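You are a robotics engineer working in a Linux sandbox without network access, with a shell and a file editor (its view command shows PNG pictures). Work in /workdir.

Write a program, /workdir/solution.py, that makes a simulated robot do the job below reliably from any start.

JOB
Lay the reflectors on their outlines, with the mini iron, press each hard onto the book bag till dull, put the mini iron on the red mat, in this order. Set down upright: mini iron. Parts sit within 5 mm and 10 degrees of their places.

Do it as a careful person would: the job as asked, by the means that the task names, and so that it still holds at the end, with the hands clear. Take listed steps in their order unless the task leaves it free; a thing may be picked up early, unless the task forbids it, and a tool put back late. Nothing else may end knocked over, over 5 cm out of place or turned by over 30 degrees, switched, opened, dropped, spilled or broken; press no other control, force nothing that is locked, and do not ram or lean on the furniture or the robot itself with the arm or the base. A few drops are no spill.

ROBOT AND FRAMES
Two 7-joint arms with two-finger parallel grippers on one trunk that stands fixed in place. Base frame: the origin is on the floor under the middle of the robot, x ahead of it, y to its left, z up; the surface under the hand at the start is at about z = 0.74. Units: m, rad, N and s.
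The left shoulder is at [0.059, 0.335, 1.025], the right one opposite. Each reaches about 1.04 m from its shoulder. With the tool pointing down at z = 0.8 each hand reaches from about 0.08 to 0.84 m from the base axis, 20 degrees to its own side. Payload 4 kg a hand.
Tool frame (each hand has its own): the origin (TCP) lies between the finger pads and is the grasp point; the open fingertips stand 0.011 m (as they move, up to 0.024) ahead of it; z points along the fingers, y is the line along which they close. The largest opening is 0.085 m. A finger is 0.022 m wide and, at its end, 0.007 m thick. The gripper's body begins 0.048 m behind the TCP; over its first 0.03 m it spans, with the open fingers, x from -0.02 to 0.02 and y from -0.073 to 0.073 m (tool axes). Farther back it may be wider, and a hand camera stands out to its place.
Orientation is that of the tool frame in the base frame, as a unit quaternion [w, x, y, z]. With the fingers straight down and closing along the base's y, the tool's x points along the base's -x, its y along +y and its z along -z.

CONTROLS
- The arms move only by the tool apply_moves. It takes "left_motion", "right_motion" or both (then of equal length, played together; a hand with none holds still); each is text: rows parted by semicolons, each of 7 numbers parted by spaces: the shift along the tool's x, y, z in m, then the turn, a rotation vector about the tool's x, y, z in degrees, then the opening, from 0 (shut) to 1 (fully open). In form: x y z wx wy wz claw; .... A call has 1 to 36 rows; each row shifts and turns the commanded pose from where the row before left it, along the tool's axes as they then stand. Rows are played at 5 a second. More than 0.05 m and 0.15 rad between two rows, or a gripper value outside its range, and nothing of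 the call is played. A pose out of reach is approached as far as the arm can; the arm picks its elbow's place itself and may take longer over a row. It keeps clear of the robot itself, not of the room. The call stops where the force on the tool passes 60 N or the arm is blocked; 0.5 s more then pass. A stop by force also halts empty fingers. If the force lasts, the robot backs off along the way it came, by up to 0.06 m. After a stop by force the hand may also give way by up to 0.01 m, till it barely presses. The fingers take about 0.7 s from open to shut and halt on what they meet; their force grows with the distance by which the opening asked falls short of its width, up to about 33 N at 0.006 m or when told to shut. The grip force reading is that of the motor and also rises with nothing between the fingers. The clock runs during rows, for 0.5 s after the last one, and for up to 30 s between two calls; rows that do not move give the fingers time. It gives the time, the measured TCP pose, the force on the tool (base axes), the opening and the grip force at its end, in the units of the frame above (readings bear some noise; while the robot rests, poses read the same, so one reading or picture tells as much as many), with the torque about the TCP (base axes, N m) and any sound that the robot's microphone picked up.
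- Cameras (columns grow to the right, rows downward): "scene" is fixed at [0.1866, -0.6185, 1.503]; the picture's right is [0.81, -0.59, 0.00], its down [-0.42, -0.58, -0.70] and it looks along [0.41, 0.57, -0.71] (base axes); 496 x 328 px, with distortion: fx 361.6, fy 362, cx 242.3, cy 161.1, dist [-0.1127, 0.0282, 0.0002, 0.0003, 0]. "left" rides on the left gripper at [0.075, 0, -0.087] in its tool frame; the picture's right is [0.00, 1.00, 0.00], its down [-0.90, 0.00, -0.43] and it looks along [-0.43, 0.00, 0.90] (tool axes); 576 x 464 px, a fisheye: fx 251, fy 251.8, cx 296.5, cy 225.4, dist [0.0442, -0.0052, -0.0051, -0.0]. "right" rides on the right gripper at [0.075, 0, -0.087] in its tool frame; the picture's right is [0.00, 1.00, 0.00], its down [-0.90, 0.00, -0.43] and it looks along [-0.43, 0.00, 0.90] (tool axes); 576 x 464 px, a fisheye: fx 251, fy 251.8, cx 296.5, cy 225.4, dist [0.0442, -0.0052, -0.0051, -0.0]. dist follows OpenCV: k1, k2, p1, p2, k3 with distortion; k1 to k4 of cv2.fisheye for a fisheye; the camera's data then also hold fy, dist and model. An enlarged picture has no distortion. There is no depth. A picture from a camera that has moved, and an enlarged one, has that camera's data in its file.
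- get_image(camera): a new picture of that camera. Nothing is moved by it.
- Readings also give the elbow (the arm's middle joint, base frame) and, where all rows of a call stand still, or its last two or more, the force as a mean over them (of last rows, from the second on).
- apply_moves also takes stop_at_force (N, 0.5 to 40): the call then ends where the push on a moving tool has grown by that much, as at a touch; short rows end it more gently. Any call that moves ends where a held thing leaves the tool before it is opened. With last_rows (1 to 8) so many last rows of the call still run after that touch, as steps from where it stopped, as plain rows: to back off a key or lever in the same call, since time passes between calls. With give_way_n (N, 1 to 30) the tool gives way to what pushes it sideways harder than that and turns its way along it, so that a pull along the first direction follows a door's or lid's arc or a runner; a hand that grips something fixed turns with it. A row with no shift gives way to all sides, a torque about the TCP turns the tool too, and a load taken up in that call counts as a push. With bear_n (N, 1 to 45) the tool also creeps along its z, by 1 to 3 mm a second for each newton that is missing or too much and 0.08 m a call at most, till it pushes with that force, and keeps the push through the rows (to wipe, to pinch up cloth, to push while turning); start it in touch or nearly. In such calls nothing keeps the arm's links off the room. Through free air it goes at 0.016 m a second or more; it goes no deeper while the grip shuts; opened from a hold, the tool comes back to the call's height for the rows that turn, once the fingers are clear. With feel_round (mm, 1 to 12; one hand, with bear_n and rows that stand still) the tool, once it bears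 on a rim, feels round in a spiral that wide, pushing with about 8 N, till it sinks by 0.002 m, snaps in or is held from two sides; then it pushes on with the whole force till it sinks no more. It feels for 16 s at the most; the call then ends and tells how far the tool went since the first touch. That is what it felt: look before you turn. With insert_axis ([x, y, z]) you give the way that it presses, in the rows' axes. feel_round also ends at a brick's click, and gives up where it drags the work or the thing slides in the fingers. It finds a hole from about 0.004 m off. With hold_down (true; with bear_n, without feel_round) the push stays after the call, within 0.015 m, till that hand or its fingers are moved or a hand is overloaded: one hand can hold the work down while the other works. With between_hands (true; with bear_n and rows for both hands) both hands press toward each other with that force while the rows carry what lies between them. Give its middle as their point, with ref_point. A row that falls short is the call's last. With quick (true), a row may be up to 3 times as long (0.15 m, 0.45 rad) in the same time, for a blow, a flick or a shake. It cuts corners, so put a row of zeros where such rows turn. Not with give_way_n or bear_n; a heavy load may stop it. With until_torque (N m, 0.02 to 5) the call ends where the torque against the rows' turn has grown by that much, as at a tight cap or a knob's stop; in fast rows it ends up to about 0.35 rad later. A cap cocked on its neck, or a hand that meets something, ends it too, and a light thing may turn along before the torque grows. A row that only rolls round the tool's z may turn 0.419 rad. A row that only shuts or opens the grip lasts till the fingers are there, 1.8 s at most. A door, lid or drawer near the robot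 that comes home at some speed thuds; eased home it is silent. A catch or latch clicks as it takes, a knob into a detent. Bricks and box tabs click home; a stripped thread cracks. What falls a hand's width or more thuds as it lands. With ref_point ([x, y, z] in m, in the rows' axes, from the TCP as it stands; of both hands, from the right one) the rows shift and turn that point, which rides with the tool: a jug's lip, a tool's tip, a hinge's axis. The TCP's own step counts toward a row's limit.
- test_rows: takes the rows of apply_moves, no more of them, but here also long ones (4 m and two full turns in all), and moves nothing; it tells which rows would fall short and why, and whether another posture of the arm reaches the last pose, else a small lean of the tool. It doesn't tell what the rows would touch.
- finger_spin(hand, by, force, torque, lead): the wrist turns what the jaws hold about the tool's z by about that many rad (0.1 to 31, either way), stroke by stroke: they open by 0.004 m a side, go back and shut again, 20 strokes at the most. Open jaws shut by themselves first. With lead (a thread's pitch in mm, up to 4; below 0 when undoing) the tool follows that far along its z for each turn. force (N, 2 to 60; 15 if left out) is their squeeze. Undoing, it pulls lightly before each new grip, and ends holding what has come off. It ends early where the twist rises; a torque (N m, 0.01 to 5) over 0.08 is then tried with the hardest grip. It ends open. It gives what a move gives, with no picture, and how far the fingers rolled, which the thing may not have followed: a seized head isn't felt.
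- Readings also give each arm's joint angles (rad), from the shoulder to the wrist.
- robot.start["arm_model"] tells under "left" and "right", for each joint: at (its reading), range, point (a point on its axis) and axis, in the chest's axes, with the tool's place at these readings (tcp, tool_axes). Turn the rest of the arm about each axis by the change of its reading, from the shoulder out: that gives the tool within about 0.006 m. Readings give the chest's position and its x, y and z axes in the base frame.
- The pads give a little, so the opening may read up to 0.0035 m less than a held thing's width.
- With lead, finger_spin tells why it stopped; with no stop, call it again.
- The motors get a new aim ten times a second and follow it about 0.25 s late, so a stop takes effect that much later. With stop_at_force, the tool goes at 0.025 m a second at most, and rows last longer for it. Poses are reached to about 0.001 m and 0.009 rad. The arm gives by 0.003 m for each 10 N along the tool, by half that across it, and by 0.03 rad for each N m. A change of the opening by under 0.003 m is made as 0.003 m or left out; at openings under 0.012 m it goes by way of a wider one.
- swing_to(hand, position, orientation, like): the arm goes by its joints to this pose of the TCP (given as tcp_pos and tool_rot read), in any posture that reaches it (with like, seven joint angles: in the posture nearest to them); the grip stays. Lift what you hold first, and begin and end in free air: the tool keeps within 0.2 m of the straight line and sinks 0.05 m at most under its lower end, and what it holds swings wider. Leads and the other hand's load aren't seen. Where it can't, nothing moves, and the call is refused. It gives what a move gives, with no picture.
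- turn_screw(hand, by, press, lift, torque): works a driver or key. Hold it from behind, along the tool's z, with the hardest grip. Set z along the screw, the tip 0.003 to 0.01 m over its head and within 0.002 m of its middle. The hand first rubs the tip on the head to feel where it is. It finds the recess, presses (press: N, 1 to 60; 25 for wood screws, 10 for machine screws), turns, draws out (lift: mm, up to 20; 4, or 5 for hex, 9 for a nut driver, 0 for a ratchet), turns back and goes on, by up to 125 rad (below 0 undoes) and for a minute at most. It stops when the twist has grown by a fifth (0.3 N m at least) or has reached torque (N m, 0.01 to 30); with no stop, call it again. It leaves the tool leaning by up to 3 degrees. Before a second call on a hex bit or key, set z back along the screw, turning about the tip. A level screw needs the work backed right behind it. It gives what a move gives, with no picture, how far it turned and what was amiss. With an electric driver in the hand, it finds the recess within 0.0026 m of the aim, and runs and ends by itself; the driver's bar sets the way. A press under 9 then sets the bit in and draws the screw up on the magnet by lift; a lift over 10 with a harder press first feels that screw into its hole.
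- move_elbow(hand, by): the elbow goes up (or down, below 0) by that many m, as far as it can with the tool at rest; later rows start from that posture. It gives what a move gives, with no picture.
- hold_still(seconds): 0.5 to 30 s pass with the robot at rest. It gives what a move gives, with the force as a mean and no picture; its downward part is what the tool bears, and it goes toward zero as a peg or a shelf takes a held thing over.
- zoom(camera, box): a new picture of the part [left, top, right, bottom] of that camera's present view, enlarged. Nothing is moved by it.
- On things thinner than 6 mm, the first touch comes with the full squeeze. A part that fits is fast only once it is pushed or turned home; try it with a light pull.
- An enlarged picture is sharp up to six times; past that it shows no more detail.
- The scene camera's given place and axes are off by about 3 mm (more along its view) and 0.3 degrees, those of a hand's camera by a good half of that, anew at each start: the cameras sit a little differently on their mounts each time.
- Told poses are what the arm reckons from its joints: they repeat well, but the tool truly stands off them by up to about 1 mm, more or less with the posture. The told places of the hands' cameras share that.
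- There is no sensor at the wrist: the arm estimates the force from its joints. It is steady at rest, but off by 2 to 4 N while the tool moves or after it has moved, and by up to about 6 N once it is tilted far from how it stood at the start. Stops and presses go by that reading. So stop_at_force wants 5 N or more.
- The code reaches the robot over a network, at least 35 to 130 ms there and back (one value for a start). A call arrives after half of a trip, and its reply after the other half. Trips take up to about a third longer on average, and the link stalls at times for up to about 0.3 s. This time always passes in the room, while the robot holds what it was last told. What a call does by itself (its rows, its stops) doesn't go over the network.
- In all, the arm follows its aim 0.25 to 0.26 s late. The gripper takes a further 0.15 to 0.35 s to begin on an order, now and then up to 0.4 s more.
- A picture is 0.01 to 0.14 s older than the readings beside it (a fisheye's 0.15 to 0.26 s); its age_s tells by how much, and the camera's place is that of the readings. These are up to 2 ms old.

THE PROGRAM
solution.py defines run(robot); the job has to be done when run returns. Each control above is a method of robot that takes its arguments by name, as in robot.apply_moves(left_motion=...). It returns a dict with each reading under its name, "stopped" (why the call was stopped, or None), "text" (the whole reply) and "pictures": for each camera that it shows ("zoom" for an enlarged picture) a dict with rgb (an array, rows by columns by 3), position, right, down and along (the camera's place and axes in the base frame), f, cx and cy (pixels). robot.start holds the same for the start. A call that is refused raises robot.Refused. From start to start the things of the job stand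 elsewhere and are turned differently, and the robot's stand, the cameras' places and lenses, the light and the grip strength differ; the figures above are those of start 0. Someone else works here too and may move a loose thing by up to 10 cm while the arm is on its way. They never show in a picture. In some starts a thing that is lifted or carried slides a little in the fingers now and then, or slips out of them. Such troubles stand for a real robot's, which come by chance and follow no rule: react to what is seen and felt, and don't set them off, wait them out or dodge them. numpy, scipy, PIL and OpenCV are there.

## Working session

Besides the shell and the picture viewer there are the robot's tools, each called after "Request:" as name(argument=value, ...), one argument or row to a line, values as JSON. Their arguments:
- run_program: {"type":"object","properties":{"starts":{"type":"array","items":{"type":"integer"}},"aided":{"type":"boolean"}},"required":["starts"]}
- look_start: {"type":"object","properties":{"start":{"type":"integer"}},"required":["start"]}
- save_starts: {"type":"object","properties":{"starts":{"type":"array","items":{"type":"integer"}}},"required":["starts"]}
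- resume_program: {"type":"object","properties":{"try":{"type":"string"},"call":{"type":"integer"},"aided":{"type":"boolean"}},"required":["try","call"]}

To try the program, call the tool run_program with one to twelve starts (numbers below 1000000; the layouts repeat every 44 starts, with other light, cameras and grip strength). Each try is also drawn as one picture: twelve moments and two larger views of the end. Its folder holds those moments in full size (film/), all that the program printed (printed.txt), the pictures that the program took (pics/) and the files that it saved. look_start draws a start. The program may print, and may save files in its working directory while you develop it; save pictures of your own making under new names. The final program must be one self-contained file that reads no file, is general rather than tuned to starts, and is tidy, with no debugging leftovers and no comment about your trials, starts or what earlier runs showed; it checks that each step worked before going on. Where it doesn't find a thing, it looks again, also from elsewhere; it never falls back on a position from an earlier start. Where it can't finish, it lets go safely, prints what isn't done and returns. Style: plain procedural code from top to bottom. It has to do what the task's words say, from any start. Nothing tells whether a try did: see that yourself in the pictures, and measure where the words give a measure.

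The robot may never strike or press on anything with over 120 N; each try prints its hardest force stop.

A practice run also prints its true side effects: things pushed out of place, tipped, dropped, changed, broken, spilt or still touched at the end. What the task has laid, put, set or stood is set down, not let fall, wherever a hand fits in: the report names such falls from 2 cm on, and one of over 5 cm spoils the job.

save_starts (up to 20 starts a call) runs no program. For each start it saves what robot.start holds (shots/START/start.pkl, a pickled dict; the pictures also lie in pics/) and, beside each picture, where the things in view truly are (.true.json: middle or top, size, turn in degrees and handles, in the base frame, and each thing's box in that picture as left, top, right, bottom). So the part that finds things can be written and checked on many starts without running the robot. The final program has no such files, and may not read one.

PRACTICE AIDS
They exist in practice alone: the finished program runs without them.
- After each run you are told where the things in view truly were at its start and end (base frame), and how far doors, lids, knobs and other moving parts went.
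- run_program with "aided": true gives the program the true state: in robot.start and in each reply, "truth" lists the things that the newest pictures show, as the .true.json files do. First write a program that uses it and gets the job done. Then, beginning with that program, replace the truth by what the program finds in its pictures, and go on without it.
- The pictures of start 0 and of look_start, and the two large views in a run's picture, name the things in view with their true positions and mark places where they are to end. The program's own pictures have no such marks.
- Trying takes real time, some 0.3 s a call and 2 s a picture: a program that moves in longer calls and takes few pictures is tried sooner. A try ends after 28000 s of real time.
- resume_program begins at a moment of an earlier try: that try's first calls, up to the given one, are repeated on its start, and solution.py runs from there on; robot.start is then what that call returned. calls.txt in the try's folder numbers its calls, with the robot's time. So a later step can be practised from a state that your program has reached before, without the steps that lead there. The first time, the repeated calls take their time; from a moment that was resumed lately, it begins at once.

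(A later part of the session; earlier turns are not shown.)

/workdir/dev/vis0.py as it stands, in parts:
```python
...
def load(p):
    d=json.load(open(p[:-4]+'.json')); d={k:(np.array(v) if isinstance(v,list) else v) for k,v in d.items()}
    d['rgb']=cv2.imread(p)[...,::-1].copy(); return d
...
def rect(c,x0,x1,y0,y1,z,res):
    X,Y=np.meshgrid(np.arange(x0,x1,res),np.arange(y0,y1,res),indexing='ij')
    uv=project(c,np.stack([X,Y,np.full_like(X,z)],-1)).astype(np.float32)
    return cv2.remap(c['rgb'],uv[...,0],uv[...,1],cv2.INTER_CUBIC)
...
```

```bash
cd /workdir; for s in 2 3 4 5 7; do echo "## $s"; grep -B5 -A2 "    mini iron" runs/013_start$s/log.txt | cut -c1-150; done; for s in 2 3 4 5 6 9 12 16 20; do echo $s; grep IRON runs/013_start$s/log.txt | awk '{printf "%s | ", $0}' | sed 's/IRON//g' | cut -c1-420; echo; done
```

```text
## 2
t=173.3 right got [ 0.5754 -0.2692  0.8822] err [0.1 0.8 0.3] rot [0.1 0.1 0.2] o 0.0605 ff 0.0 F [-0.4, -0.3, 0.2] q [-0.   0.5 -0.2  1.8  0.2  0.6 -
t=174.8 right got [ 0.5749 -0.269   0.8222] err [-0.4  1.   0.3] rot [0.1 0.1 0.2] o 0.0503 ff 0.1 F [-0.7, 0.6, 1.8] q [ 0.   0.6 -0.1  1.8  0.3  0.4
t=176.6 right got [ 0.5752 -0.2694  0.8108] err [-0.1  0.6  8.9] rot [0.1 0.1 0.1] o 0.0405 ff 0.1 F [-0.8, -0.4, 1.9] q [ 0.   0.6 -0.1  1.9  0.3  0.
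t=178.6 right got [ 0.5756 -0.2696  0.812 ] err [0.3 0.4 0.7] rot [ 0.1 -0.1  0.1] o 0.0275 ff 43.1 F [0.0, -1.6, 2.8] q [ 0.   0.6 -0.1  1.9  0.3  0.
t=179.7 right got [ 0.5751 -0.2694  0.846 ] err [-0.2  0.6 -0.9] rot [0.1 0.2 0.1] o 0.0275 ff 42.4 F [-0.7, 0.2, -3.6] q [ 0.   0.6 -0.2  1.8  0.3  0
    mini iron [([0.59, -0.27, 0.826], 0.0, 0, [0.788, 0.864])]
t=183.5 right got [0.6173 0.1352 0.8447] err [-1.   0.2 -0.6] rot [ 0.1 -0.1  0.1] o 0.0275 ff 42.8 F [-0.2, -0.2, -3.3] q [ 0.8  1.  -0.   0.8  0.2  
IRON [0.614 0.135] 0 [0.633, 0.134, 0.825] 0.0 0
## 3
t=183.2 right got [ 0.575  -0.3691  0.8813] err [-0.3  0.9 -0.6] rot [-0.1 -0.1 -0. ] o 0.0604 ff 0.2 F [0.1, -0.1, 0.2] q [-0.3  0.5 -0.2  1.8  0.2  
t=184.7 right got [ 0.5758 -0.3686  0.8218] err [ 0.5  1.4 -0.1] rot [-0.1 -0.1 -0. ] o 0.0504 ff 0.0 F [2.0, 0.8, 0.6] q [-0.2  0.6 -0.2  1.9  0.2  0
t=186.4 right got [ 0.5748 -0.3682  0.8104] err [-0.5  1.8  8.5] rot [0.  0.1 0. ] o 0.0404 ff 0.1 F [-0.7, 1.0, 1.1] q [-0.2  0.6 -0.2  1.9  0.2  0.4
t=188.3 right got [ 0.5758 -0.3689  0.8119] err [0.5 1.1 1. ] rot [ 0.  -0.1  0. ] o 0.0276 ff 32.7 F [2.4, 1.2, 1.8] q [-0.2  0.6 -0.2  1.9  0.2  0.4
t=189.6 right got [ 0.5749 -0.369   0.8465] err [-0.4  1.  -0.4] rot [0.  0.1 0. ] o 0.0276 ff 32.5 F [3.5, -0.1, -5.9] q [-0.2  0.6 -0.2  1.8  0.2  0
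    mini iron [([0.59, -0.37, 0.826], 0.0, 0, [0.788, 0.865])]
t=192.8 right got [0.6171 0.0362 0.8439] err [-1.2  1.2 -1.4] rot [-0.1  0.1 -0. ] o 0.0276 ff 33.0 F [2.6, -0.3, -2.7] q [ 0.7  0.9 -0.   1.2  0.2  0
IRON [0.614 0.035] 0 [0.632, 0.036, 0.824] 0.0 0
## 4
t=202.3 right got [ 0.577  -0.4188  0.8807] err [ 1.7  1.2 -1.2] rot [-0.   0.2  0.2] o 0.0604 ff 0.1 F [-0.3, -0.1, 1.2] q [-0.4  0.5 -0.3  1.8  0.2 
t=203.9 right got [ 0.5772 -0.4188  0.8206] err [ 1.9  1.2 -1.3] rot [0.1 0.2 0.2] o 0.0504 ff 0.2 F [-1.1, -0.4, 1.0] q [-0.4  0.6 -0.2  1.8  0.2  0.
t=205.6 right got [ 0.5767 -0.4182  0.8101] err [1.4 1.8 8.2] rot [-0.   0.2  0.2] o 0.0404 ff 0.0 F [-1.0, -0.7, 0.5] q [-0.3  0.7 -0.2  1.8  0.2  0.
t=207.5 right got [ 0.5766 -0.4189  0.8114] err [1.3 1.1 0.8] rot [0.1 0.1 0.2] o 0.0276 ff 41.0 F [-0.7, -1.3, 3.8] q [-0.3  0.7 -0.2  1.8  0.2  0.4 
t=208.8 right got [ 0.5754 -0.419   0.8467] err [ 0.1  1.  -0.2] rot [-0.   0.2  0.2] o 0.0276 ff 40.8 F [-1.3, -0.2, -3.3] q [-0.4  0.6 -0.2  1.8  0.
    mini iron [([0.59, -0.42, 0.827], 0.0, 0, [0.789, 0.865])]
t=212.7 right got [ 0.6183 -0.0153  0.8452] err [-0.  -0.3 -0.1] rot [-0.1  0.4  0.1] o 0.0281 ff 40.6 F [-2.0, 1.6, 0.6] q [ 0.6  0.8  0.   1.3  0.2 
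IRON [ 0.614 -0.015] 0 [0.633, -0.015, 0.803] 0.0 0
## 5
t=182.5 right got [ 0.5753 -0.3196  0.882 ] err [1.  0.4 0.1] rot [0.  0.2 0. ] o 0.0605 ff 0.1 F [0.5, -0.8, -0.3] q [-0.1  0.5 -0.2  1.8  0.2  0.6 -
t=183.9 right got [ 0.5752 -0.3197  0.8213] err [ 0.9  0.3 -0.6] rot [0.  0.2 0. ] o 0.0504 ff 0.0 F [-1.0, -1.9, -0.5] q [-0.1  0.6 -0.2  1.9  0.3  0
t=185.7 right got [ 0.5751 -0.3201  0.8105] err [ 0.8 -0.1  8.6] rot [0.  0.2 0. ] o 0.0405 ff 0.8 F [1.5, -1.7, 0.2] q [-0.1  0.6 -0.2  1.9  0.3  0.4
t=187.6 right got [ 0.5751 -0.3203  0.8116] err [ 0.8 -0.3  0.6] rot [ 0.   0.1 -0.1] o 0.0276 ff 21.5 F [0.6, -1.8, 3.5] q [-0.1  0.6 -0.2  1.9  0.3 
t=188.8 right got [ 0.5747 -0.3208  0.8468] err [ 0.4 -0.8 -0.1] rot [ 0.   0.3 -0.1] o 0.0276 ff 22.1 F [2.1, -1.1, -5.2] q [-0.1  0.6 -0.2  1.8  0.2
    mini iron [([0.59, -0.32, 0.827], 0.0, 0, [0.789, 0.865])]
t=191.8 right got [0.6184 0.085  0.8447] err [ 0.1  0.  -0.6] rot [0.  0.2 0. ] o 0.0276 ff 21.8 F [1.0, -0.2, -5.0] q [ 0.7  1.  -0.   1.   0.2  1.  
IRON [0.614 0.085] 0 [0.634, 0.085, 0.825] 0.0 0
## 7
t=188.1 right got [ 0.5736 -0.3703  0.8812] err [-0.7 -0.3 -0.7] rot [ 0.1  0.1 -0.1] o 0.0605 ff 0.1 F [0.2, -1.5, 0.9] q [-0.3  0.5 -0.2  1.8  0.2  
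t=189.7 right got [ 0.5738 -0.3699  0.8215] err [-0.5  0.1 -0.4] rot [ 0.1  0.1 -0.1] o 0.0506 ff 0.1 F [0.2, -0.8, 0.3] q [-0.2  0.6 -0.2  1.9  0.2  
t=191.3 right got [ 0.5738 -0.3699  0.8106] err [-0.5  0.1  8.7] rot [ 0.1  0.1 -0.1] o 0.0403 ff 0.0 F [0.7, -0.2, 1.8] q [-0.2  0.6 -0.2  1.9  0.2  
t=193.4 right got [ 0.5739 -0.3693  0.8119] err [-0.4  0.7  0.8] rot [ 0.  -0.1  0. ] o 0.0275 ff 32.8 F [0.6, 1.5, 4.0] q [-0.2  0.6 -0.2  1.9  0.2  
t=194.6 right got [ 0.5735 -0.3703  0.8484] err [-0.8 -0.3  1.5] rot [ 0.  -0.1 -0.1] o 0.0282 ff 32.7 F [-0.8, 0.4, 3.5] q [-0.2  0.6 -0.2  1.8  0.2 
    mini iron [([0.592, -0.371, 0.792], 0.0, 0, [0.754, 0.83])]
t=196.9 right got [ 0.6003 -0.1233  0.8464] err [ -18.  -158.3    1.1] rot [ 0.  -0.1 -0.1] o 0.0 ff 24.5 F [-0.7, -1.0, 0.8] q [ 0.4  0.7 -0.   1.6  
IRON [0.614 0.035] 0 [0.624, -0.254, 0.787] 9.0 0
2
 [0.614 0.135] 0 [0.633, 0.134, 0.825] 0.0 0 |  [ 0.614 -0.095] 0 [0.634, -0.096, 0.822] 0.0 0 |  [0.535 0.116] 90 [0.535, 0.136, 0.826] 90.0 0 |  [0.535 0.021] 90 [0.535, 0.04, 0.826] 90.0 0 |  [ 0.535 -0.074] 90 [0.536, -0.055, 0.826] 90.0 1 |  [0.615 0.077] 0 [0.635, 0.076, 0.825] 0.0 0 |  [0.615 0.022] 0 [0.636, 0.022, 0.826] 0.0 0 |  [ 0.615 -0.033] 0 [0.635, -0.034, 0.824] 0.0 1 | 

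3
 [0.614 0.035] 0 [0.632, 0.036, 0.824] 0.0 0 |  [ 0.614 -0.195] 0 [0.634, -0.195, 0.827] 0.0 0 |  [0.535 0.016] 90 [0.536, 0.035, 0.826] 90.0 1 |  [ 0.535 -0.079] 90 [0.535, -0.061, 0.827] 90.0 1 |  [ 0.535 -0.174] 90 [0.535, -0.156, 0.826] 90.0 1 |  [ 0.616 -0.024] 0 [0.636, -0.023, 0.827] 0.0 0 |  [ 0.616 -0.079] 0 [0.635, -0.079, 0.825] 0.0 1 |  [ 0.616 -0.134] 0 [0.636, -0.134, 0.827] 0.0 1 | 

4
 [ 0.614 -0.015] 0 [0.633, -0.015, 0.803] 0.0 0 |  [ 0.614 -0.245] 0 [0.635, -0.244, 0.803] 0.0 0 |  [ 0.536 -0.034] 90 [0.538, -0.017, 0.804] 90.0 1 |  [ 0.536 -0.129] 90 [0.536, -0.11, 0.803] 90.0 0 |  [ 0.536 -0.224] 90 [0.535, -0.205, 0.803] 90.0 0 |  [ 0.617 -0.073] 0 [0.636, -0.074, 0.809] 0.0 2 |  [ 0.617 -0.128] 0 [0.634, -0.128, 0.803] 0.0 0 |  [ 0.617 -0.183] 0 [0.635, -0.183, 0.803] 0.0 0 | 

5
 [0.614 0.085] 0 [0.634, 0.085, 0.825] 0.0 0 |  [ 0.614 -0.145] 0 [0.633, -0.145, 0.825] 0.0 1 |  [0.535 0.065] 90 [0.535, 0.085, 0.825] 90.0 0 |  [ 0.535 -0.03 ] 90 [0.535, -0.01, 0.826] 90.0 1 |  [ 0.535 -0.125] 90 [0.535, -0.106, 0.826] 90.0 0 |  [0.616 0.026] 0 [0.636, 0.027, 0.825] 0.0 0 |  [ 0.616 -0.029] 0 [0.636, -0.029, 0.826] 0.0 1 |  [ 0.616 -0.084] 0 [0.636, -0.084, 0.826] 0.0 1 | 

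6
 [0.614 0.085] 0 [0.633, 0.086, 0.827] 0.0 0 |  [ 0.614 -0.145] 0 [0.635, -0.146, 0.823] 0.0 0 |  [0.535 0.066] 90 [0.534, 0.085, 0.827] 90.0 0 |  [ 0.535 -0.029] 90 [0.536, -0.009, 0.826] 90.0 0 |  [ 0.535 -0.124] 90 [0.536, -0.104, 0.826] 90.0 0 |  [0.616 0.026] 0 [0.636, 0.026, 0.826] 0.0 1 |  [ 0.616 -0.029] 0 [0.636, -0.029, 0.826] 0.0 1 |  [ 0.616 -0.084] 0 [0.636, -0.084, 0.827] 0.0 1 | 

9
 [0.664 0.135] 30 [0.68, 0.145, 0.825] 30.0 0 |  [ 0.664 -0.095] 0 [0.684, -0.095, 0.826] 0.0 1 |  [0.585 0.115] 90 [0.585, 0.135, 0.825] 90.0 0 |  [0.585 0.02 ] 90 [0.587, 0.039, 0.827] 90.0 0 |  [ 0.585 -0.075] 90 [0.586, -0.056, 0.827] 90.0 1 |  [0.666 0.076] 0 [0.685, 0.076, 0.827] 0.0 0 |  [0.666 0.021] 0 [0.684, 0.021, 0.826] 0.0 1 |  [ 0.666 -0.034] 0 [0.684, -0.034, 0.825] 0.0 1 | 

12
 [0.664 0.185] 45 [0.679, 0.2, 0.825] 45.0 0 |  [ 0.664 -0.045] 0 [0.686, -0.047, 0.826] 0.0 1 |  [0.585 0.165] 90 [0.585, 0.185, 0.826] 90.0 1 |  [0.585 0.07 ] 90 [0.585, 0.09, 0.825] 90.0 1 |  [ 0.585 -0.025] 90 [0.585, -0.004, 0.824] 90.0 1 |  [0.665 0.126] 15 [0.685, 0.131, 0.825] 15.0 0 |  [0.665 0.071] 0 [0.685, 0.071, 0.827] 0.0 1 |  [0.665 0.016] 0 [0.685, 0.016, 0.826] 0.0 1 | 

16
 [0.664 0.035] 0 [0.681, 0.034, 0.827] 0.0 0 |  [ 0.664 -0.195] 0 [0.684, -0.195, 0.823] 0.0 1 |  [0.585 0.015] 90 [0.584, 0.033, 0.827] 90.0 0 |  [ 0.585 -0.08 ] 90 [0.585, -0.061, 0.826] 90.0 1 |  [ 0.585 -0.175] 90 [0.585, -0.156, 0.826] 90.0 1 |  [ 0.666 -0.024] 0 [0.684, -0.024, 0.828] 0.0 0 |  [ 0.666 -0.079] 0 [0.684, -0.078, 0.825] 0.0 1 |  [ 0.666 -0.134] 0 [0.684, -0.134, 0.826] 0.0 1 | 

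20
 [ 0.664 -0.015] 0 [0.683, -0.014, 0.826] 0.0 0 |  [ 0.664 -0.245] 0 [0.685, -0.245, 0.825] 0.0 1 |  [ 0.585 -0.035] 90 [0.585, -0.015, 0.826] 90.0 1 |  [ 0.585 -0.13 ] 90 [0.586, -0.111, 0.826] 90.0 1 |  [ 0.585 -0.225] 90 [0.584, -0.205, 0.826] 90.0 1 |  [ 0.666 -0.074] 0 [0.686, -0.073, 0.827] 0.0 0 |  [ 0.666 -0.129] 0 [0.686, -0.13, 0.824] 0.0 1 |  [ 0.666 -0.184] 0 [0.685, -0.183, 0.824] 0.0 1 | 
```

```bash
cd /workdir; cat > dev/ds.py <<'E'
import pickle,numpy as np,cv2,glob
def pics(s,run='013'): return pickle.load(open(f'/workdir/runs/{run}_start{s}/pics.pkl','rb'))
STARTS=[2,3,4,5,6,7,9,12,16,20]
def mont(ims,cols,w,out,labels=None):
    ims=[cv2.resize(i,(w,int(round(i.shape[0]*w/i.shape[1]))),interpolation=cv2.INTER_CUBIC if i.shape[1]<w else cv2.INTER_AREA) for i in ims]
    ims=[np.dstack([i]*3) if i.ndim==2 else i for i in ims]
    if labels:
        for i,f in zip(ims,labels): cv2.putText(i,str(f),(3,14),0,0.5,(255,255,0),1)
    rows=[]
    for r in range(0,len(ims),cols):
        g=ims[r:r+cols];h=max(i.shape[0] for i in g)
        row=np.zeros((h,w*cols,3),np.uint8)
        for k,i in enumerate(g): row[:i.shape[0],k*w:k*w+w]=i
        rows.append(row)
    cv2.imwrite(out,np.vstack(rows)[...,::-1])
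E
cd dev; python - <<'E'
from ds import *
P=pics(2);print([p['tag'] for p in P]);print(P[0].keys());print(P[1].keys())
sel=[P[i] for i in (0,1,2,3,4,5,6)]+[p for p in P if p.get('kind')=='dot'][:5]+[p for p in P if p.get('kind')=='bar'][:5]+[p for p in P if p['tag'].startswith('iron')]
mont([p['rgb'] for p in sel],5,380,'a.png',[p['tag'] for p in sel])
E
```

```text
['survey', 'bag', 'over', 'hover', 'held', 'down', 'check', 'over', 'hover', 'held', 'check', 'over', 'hover', 'held', 'check', 'over', 'hover', 'held', 'down', 'check', 'over', 'hover', 'held', 'check', 'over', 'hover', 'held', 'down', 'check', 'over', 'hover', 'held', 'check', 'over', 'hover', 'held', 'check', 'iron over', 'iron hover', 'iron held', 'press', 'press', 'press', 'press', 'press', 'press', 'press', 'press', 'dull']
dict_keys(['position', 'right', 'down', 'along', 'f', 'cx', 'cy', 'fy', 'dist', 'model', 'age_s', 'rgb', 'tag', 'hand', 'truth', 'tcp', 'opening'])
dict_keys(['position', 'right', 'down', 'along', 'f', 'cx', 'cy', 'age_s', 'rgb', 'tag', 'hand', 'truth', 'tcp', 'opening'])
```

View /workdir/dev/a.png

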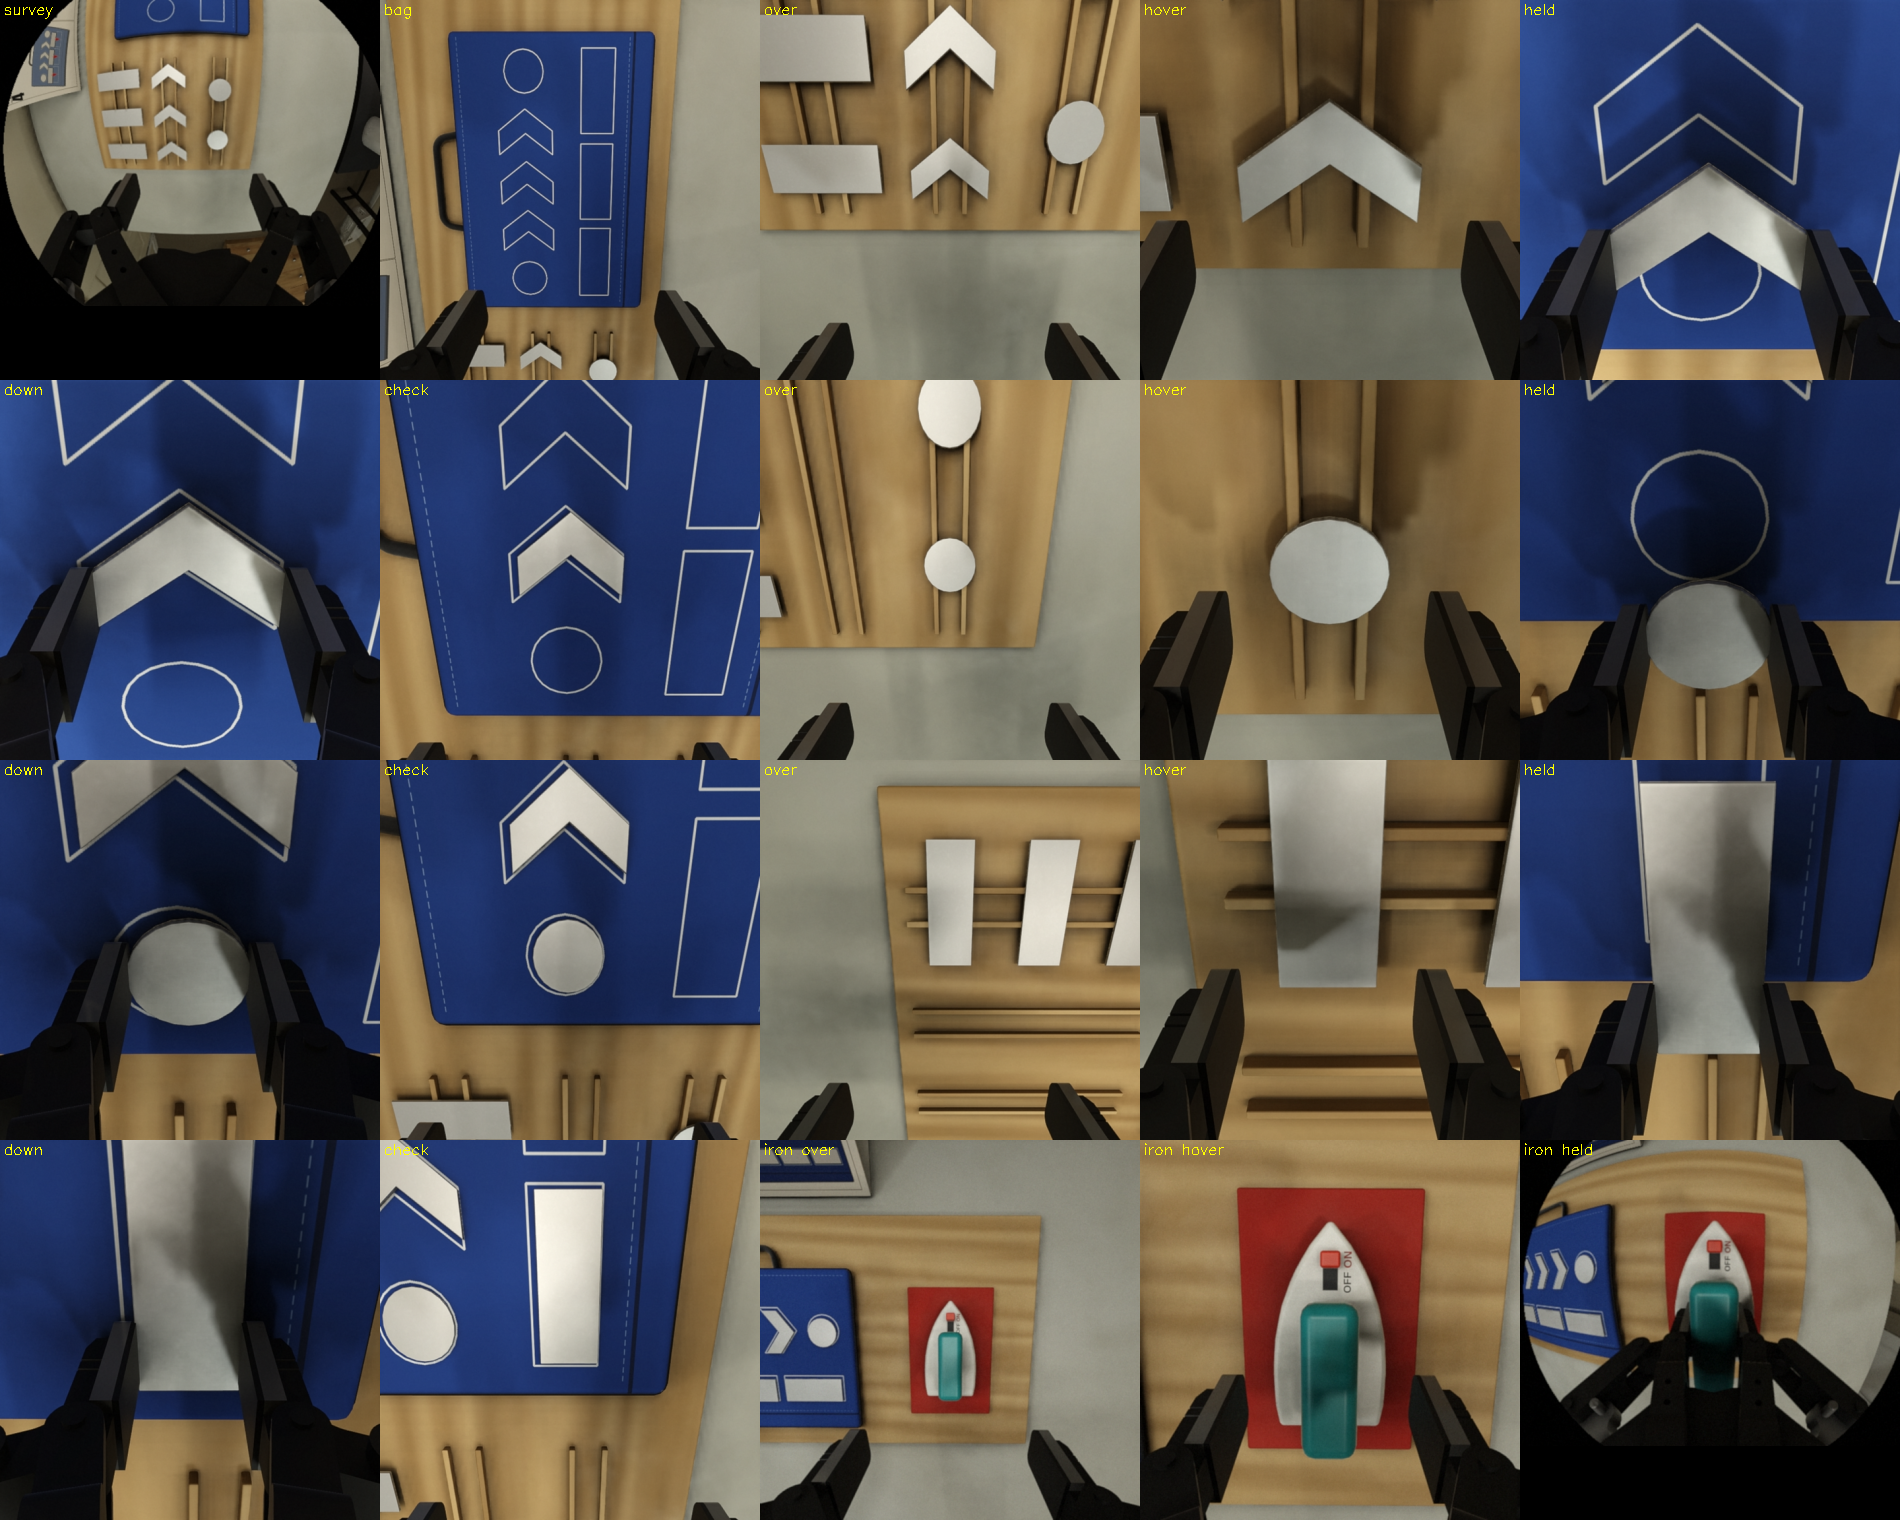

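```bash
cd /workdir/dev; python - <<'E'
from ds import *
sel=[];lab=[]
for tag in('survey','check','dull'):
  for s in STARTS:
    P=[p for p in pics(s) if p['tag']==tag]
    if P: sel.append(P[-1]['rgb']);lab.append(f'{s} {tag}')
    else: sel.append(np.zeros((576,576,3),np.uint8));lab.append('')
mont(sel,5,340,'a.png',lab)
E
```

```text
(no output)
```

View /workdir/dev/a.png

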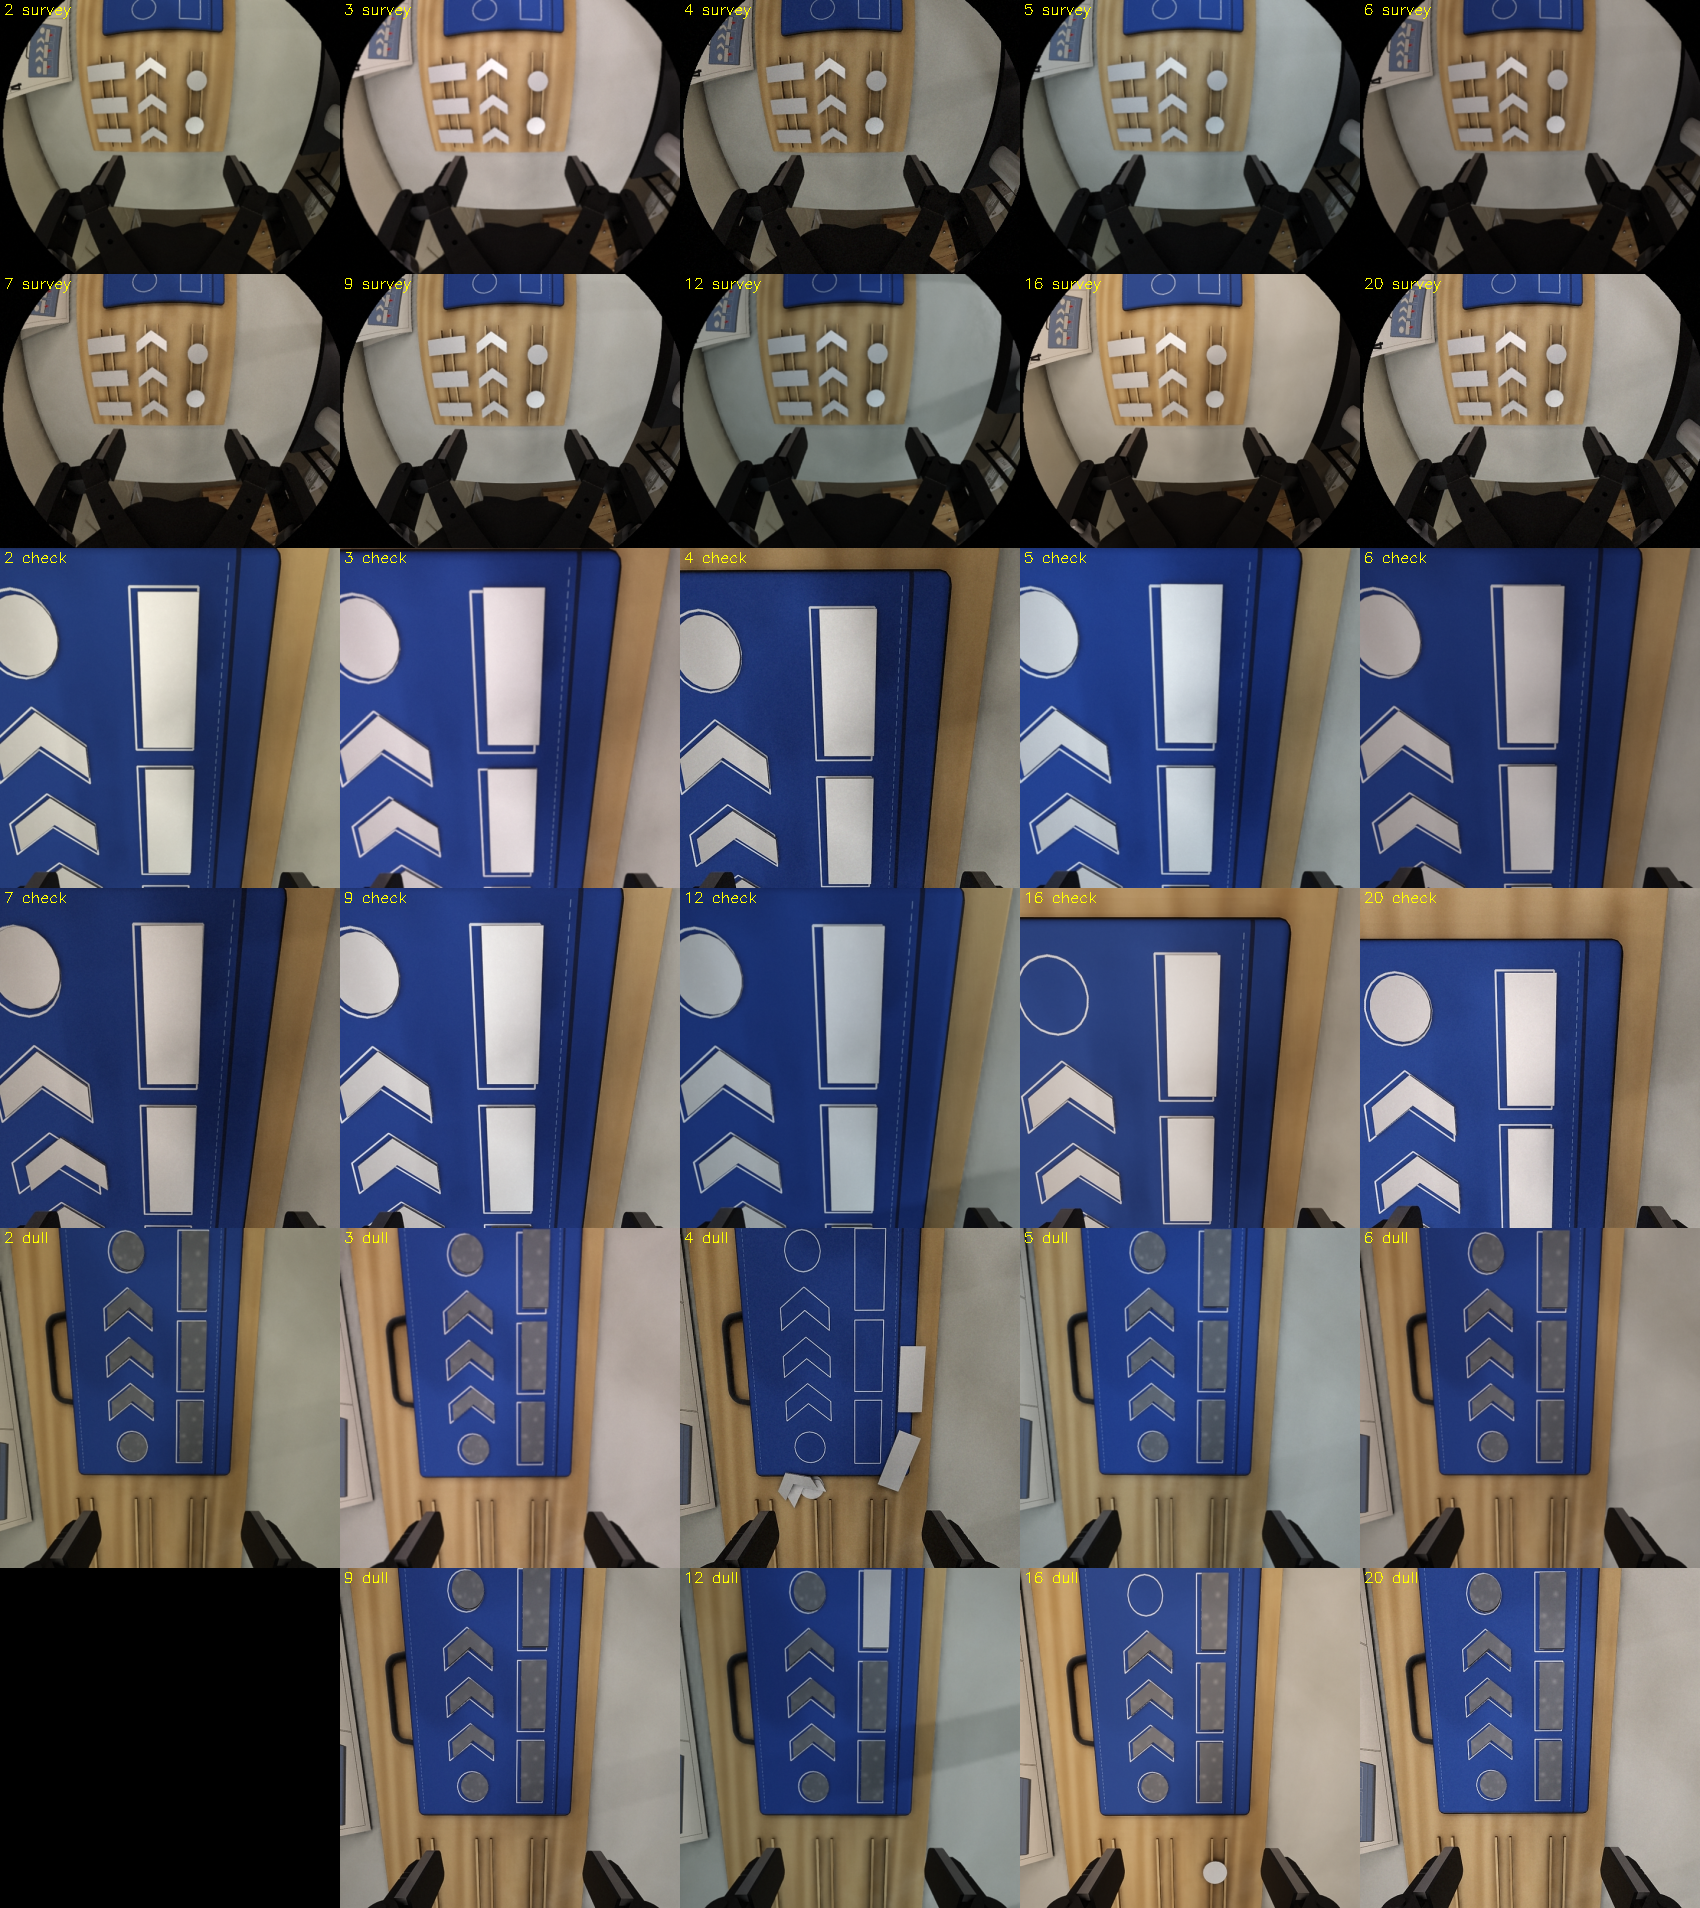

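```bash
cd /workdir; awk '/=====/{n++} n==2' runs/013_start7/log.txt | cut -c1-220; grep -A2 "IRON \[ 0.585 -0.025" runs/013_start12/log.txt | cut -c1-200; for s in 2 3 4 5 6 7 9 12 16 20; do grep "=====" runs/013_start$s/log.txt | sed -E 's/.*array\(\[ ?([-0-9. ,]+)\]\), array.*/\1/' | awk -F, '{printf "(%.3f %.3f) ",$1,$2}'; echo; done; cd dev; python - <<'E'
from ds import *
P=pics(7)[7:11]+[p for p in pics(7) if p['tag'] in('iron held','press')]+[p for p in pics(4) if p['tag'] in('iron held','press')][:2]+[p for p in pics(3) if p['tag'] in('press')][:4]
mont([p['rgb'] for p in P],4,450,'a.png',[p['tag'] for p in P])
E
```

```text
===== chevron ('left', -90.0, -90.0, 0, array([0.607 , 0.225 , 0.7732]), array([ 0.614 , -0.07  ,  0.7822]))
t=33.3 left got [0.6069 0.2757 0.8838] err [-0.1  0.7  0.6] rot [0.2 0.  0.1] o 0.0848 ff 0.1 F [-0.2, -0.4, -1.5] q [-0.1  0.7 -0.4  1.4  0.3  1.1  1.3]  []
t=34.9 left got [0.6069 0.225  0.8008] err [-0.1  0.  -0.4] rot [ 0.2  0.1 -0. ] o 0.0701 ff 0.1 F [-0.1, 0.1, -1.3] q [ 0.   0.9 -0.3  1.4  0.3  0.9  1.2]  []
t=37.3 left got [0.6072 0.2248 0.7732] err [ 0.2 -0.2 -0. ] rot [ 0.2  0.  -0. ] o 0.0701 ff 0.1 F [0.0, 0.3, -1.0] q [ 0.   0.9 -0.3  1.4  0.3  0.9  1.1]  []
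t=40.7 left got [0.6076 0.2249 0.8087] err [ 0.6 -0.1  0.5] rot [ 0.2  0.  -0. ] o 0.056 ff 33.0 F [-0.4, 0.7, -4.1] q [ 0.   0.9 -0.3  1.4  0.3  0.9  1.2]  []
t=42.9 left got [ 0.6137 -0.0407  0.8018] err [-0.3 -0.7 -0.4] rot [ 0.2  0.  -0. ] o 0.056 ff 31.4 F [-0.7, 0.7, -1.9] q [ 0.5  1.1 -0.3  0.8  0.3  1.2  0.9]  []
    reflective chevron [([0.614, -0.025, 0.766], -90.0, 0, [0.765, 0.767]), ([0.614, -0.051, 0.783], -90.0, 2, [0.781, 0.785]), ([0.607, 0.147, 0.757], -90.0, 0, [0.756, 0.758])]
t=43.9 left got [ 0.6146 -0.0696  0.7948] err [0.6 0.4 0.6] rot [ 0.2 -0.1  0.1] o 0.056 ff 31.8 F [-0.3, -0.6, -0.8] q [ 0.5  1.2 -0.3  0.7  0.3  1.3  0.8]  []
t=45.5 left got [ 0.6169 -0.0716  0.7918] err [ 2.9 -1.6 14.6] rot [-0.4 -0.1 -0. ] o 0.0131 ff 0.0 F [1.4, -1.5, 1.3] q [ 0.5  1.2 -0.3  0.7  0.3  1.3  0.8] stopped in row 5 (left hand): the held thing left the tool; th
    reflective chevron [([0.614, -0.025, 0.766], -90.0, 0, [0.765, 0.767]), ([0.616, -0.081, 0.766], -90.0, 0, [0.765, 0.767]), ([0.607, 0.147, 0.757], -90.0, 0, [0.756, 0.758])]
t=47.8 left got [ 0.6155 -0.0714  0.7886] err [ 1.5 -1.4 -3.2] rot [ 0.  -0.2  0.1] o 0.0685 ff 0.0 F [1.1, 0.2, -0.8] q [ 0.5  1.2 -0.3  0.7  0.3  1.3  0.8]  []
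t=48.7 left got [ 0.614  -0.0701  0.8124] err [ 0.  -0.1  0.2] rot [-0.1 -0.1  0.1] o 0.0685 ff 0.0 F [-0.5, -0.6, -1.1] q [ 0.5  1.1 -0.3  0.7  0.3  1.3  0.8]  []
t=50.0 left got [ 0.6138 -0.0199  0.8726] err [-0.2  0.1  0.4] rot [-0.1 -0.2  0.1] o 0.0851 ff 0.1 F [-0.4, -0.4, -0.8] q [ 0.5  1.  -0.3  0.8  0.3  1.3  0.9]  []
OFF chevron left 0 [-5.  0.  1.]
IRON [ 0.585 -0.025] 90 [0.585, -0.004, 0.824] 90.0 1
t=236.0 right got [ 0.5849 -0.0201  0.825 ] err [-0.1  0.6  9.7] rot [ 0.5 -0.1 -0. ] o 0.0275 ff 43.6 F [-1.2, 2.1, -3.9] q [ 0.1  0.9 -0.6  1.3  0.3  0.9  0.9] stopped in row 8 (right hand): the for
bear [0.587, -0.0177, 0.8248] [-4.7, -0.6, 24.2] None
(0.607 0.393) (0.607 0.325) (0.607 0.257) (0.522 0.360) (0.522 0.270) (0.671 0.383) (0.671 0.315) (0.671 0.247) 
(0.607 0.293) (0.607 0.225) (0.607 0.159) (0.522 0.260) (0.522 0.170) (0.671 0.283) (0.671 0.215) (0.671 0.147) 
(0.607 0.243) (0.607 0.177) (0.607 0.107) (0.522 0.210) (0.522 0.120) (0.671 0.233) (0.671 0.165) (0.669 0.097) 
(0.607 0.343) (0.607 0.275) (0.607 0.207) (0.522 0.310) (0.522 0.218) (0.671 0.333) (0.671 0.265) (0.671 0.197) 
(0.607 0.343) (0.607 0.275) (0.607 0.207) (0.522 0.310) (0.522 0.218) (0.671 0.333) (0.671 0.265) (0.671 0.197) 
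(0.607 0.293) (0.607 0.225) (0.607 0.159) (0.522 0.260) (0.522 0.170) (0.671 0.283) (0.671 0.215) (0.671 0.147) 
(0.657 0.393) (0.657 0.325) (0.657 0.257) (0.572 0.360) (0.572 0.274) (0.721 0.383) (0.721 0.315) (0.721 0.247) 
(0.657 0.443) (0.657 0.375) (0.657 0.307) (0.572 0.410) (0.572 0.322) (0.721 0.433) (0.721 0.365) (0.721 0.297) 
(0.657 0.293) (0.657 0.228) (0.657 0.159) (0.572 0.260) (0.572 0.168) (0.573 0.168) (0.721 0.283) (0.721 0.215) (0.719 0.147) 
(0.657 0.245) (0.657 0.176) (0.657 0.104) (0.572 0.210) (0.572 0.120) (0.721 0.233) (0.721 0.165) (0.717 0.097) 
```

View /workdir/dev/a.png

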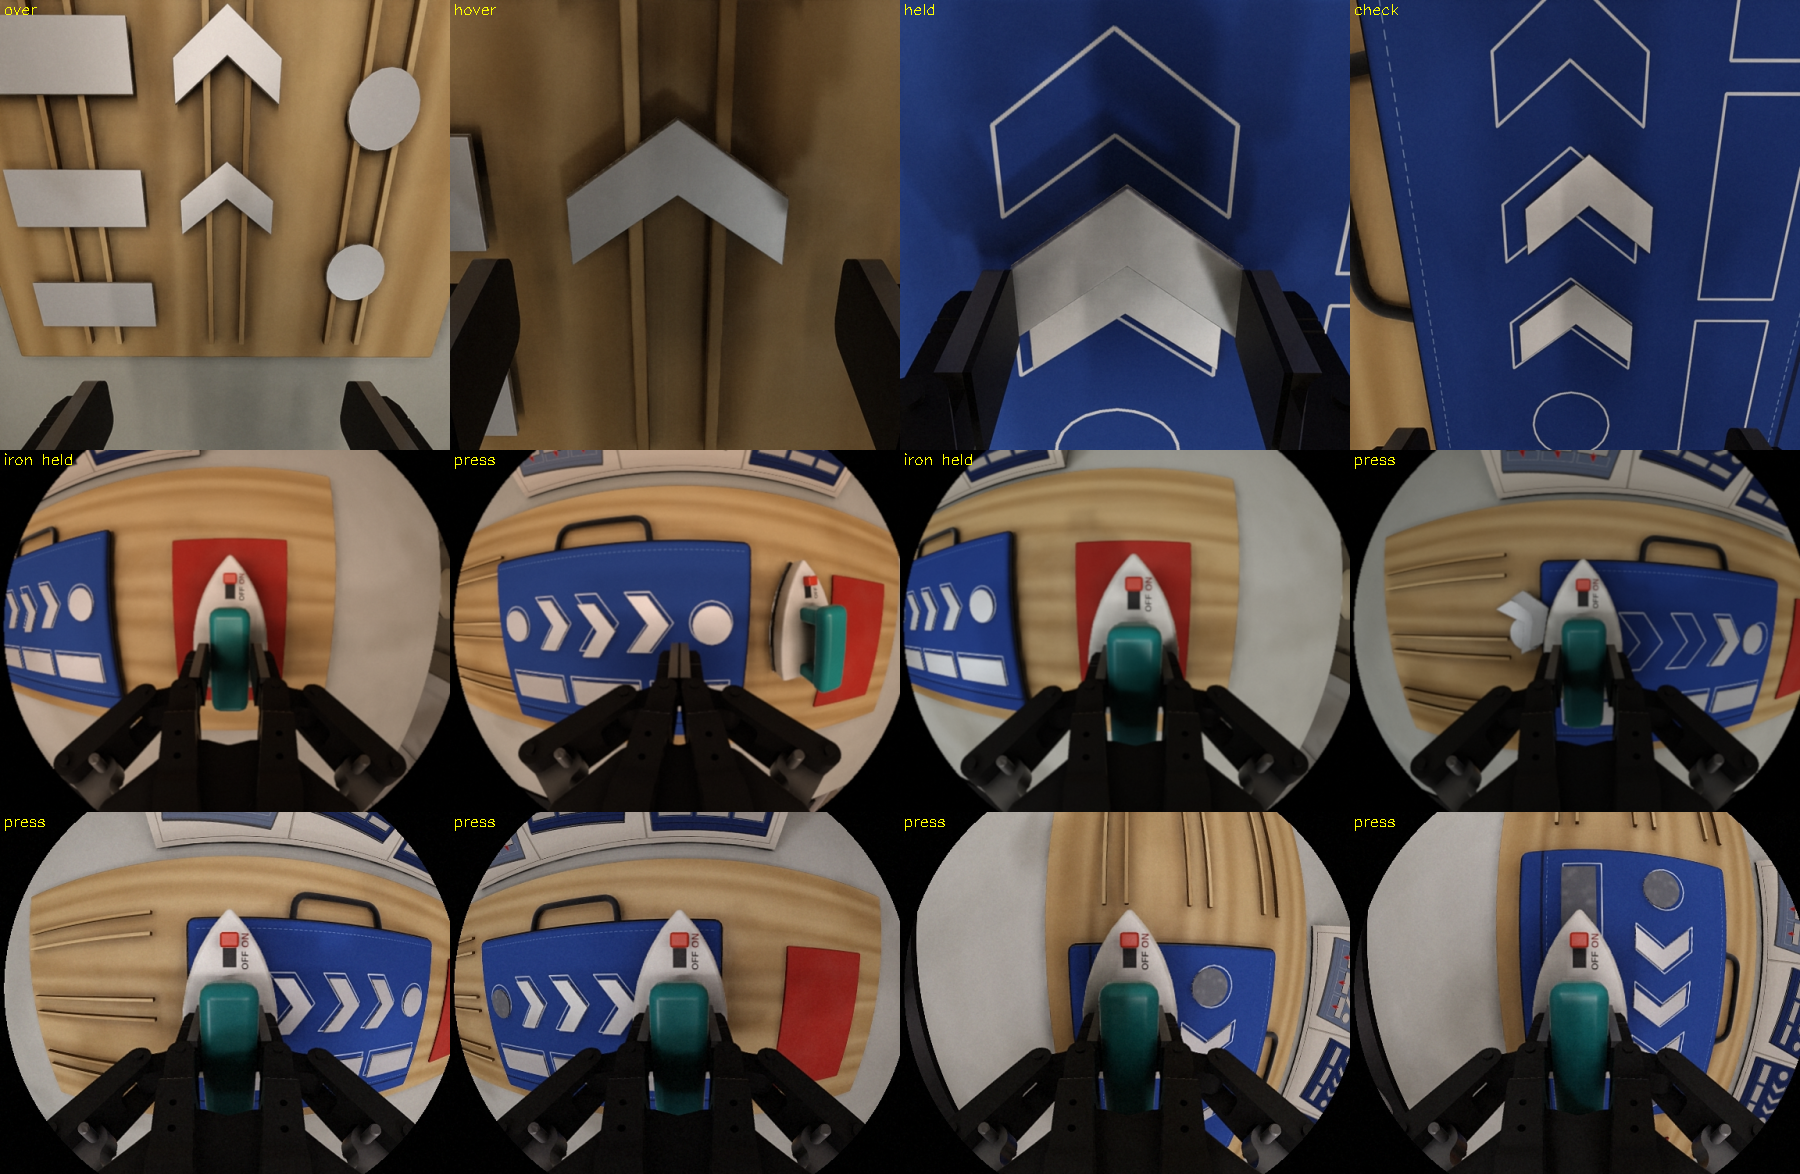

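```bash
cd /workdir/dev; python - <<'E'
from ds import *
from vis0 import *
P=pics(2)
ims=[]
def show(p,c,z,h=0.05,res=0.0002):
    im=rect(p,c[0]-h,c[0]+h,c[1]-h,c[1]+h,z,res).copy()
    n=im.shape[0]
    for i in range(0,n,50):
        for j in range(0,n,50): cv2.circle(im,(j,i),1,(255,0,0),-1)
    cv2.drawMarker(im,(n//2,n//2),(0,255,0),0,10,1)
    ims.append(im)
over=[p for p in P if p['tag']=='over']
show(over[0],(0.607,0.383),0.7584);show(over[3],(0.522,0.36),0.7584);show(over[5],(0.697,0.383),0.7584)
ch=[p for p in P if p['tag']=='check']
show(ch[0],(0.614,0.02),0.765);show(ch[0],(0.614,0.135),0.765);show(ch[5],(0.534,0.02),0.765)
I=[p for p in P if p['tag']=='iron hover'][0]
show(I,(0.59,-0.27),0.754+0.0315,0.075,0.0003);show(I,(0.59,-0.27),0.83,0.075,0.0003)
I=[p for p in P if p['tag']=='iron over'][0]
show(I,(0.59,-0.27),0.83,0.075,0.0003)
print([t for t in I['truth'] if t['name'] in('mini iron','red mat','book bag')])
mont(ims,3,500,'a.png')
E
```

```text
[{'name': 'book bag', 'centre': [0.604, 0.02, 0.756], 'size': [0.31, 0.254, 0.017], 'yaw': -90.0, 'tilt': 0, 'foot_top_z': [0.748, 0.765]}, {'name': 'mini iron', 'centre': [0.591, -0.27, 0.792], 'size': [0.123, 0.07, 0.076], 'yaw': 0.0, 'tilt': 0, 'foot_top_z': [0.754, 0.83], 'handles': [[0.571, -0.27, 0.82]]}, {'name': 'red mat', 'centre': [0.587, -0.27, 0.751], 'size': [0.18, 0.12, 0.005], 'yaw': 0.0, 'tilt': 0, 'foot_top_z': [0.749, 0.754]}]
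```

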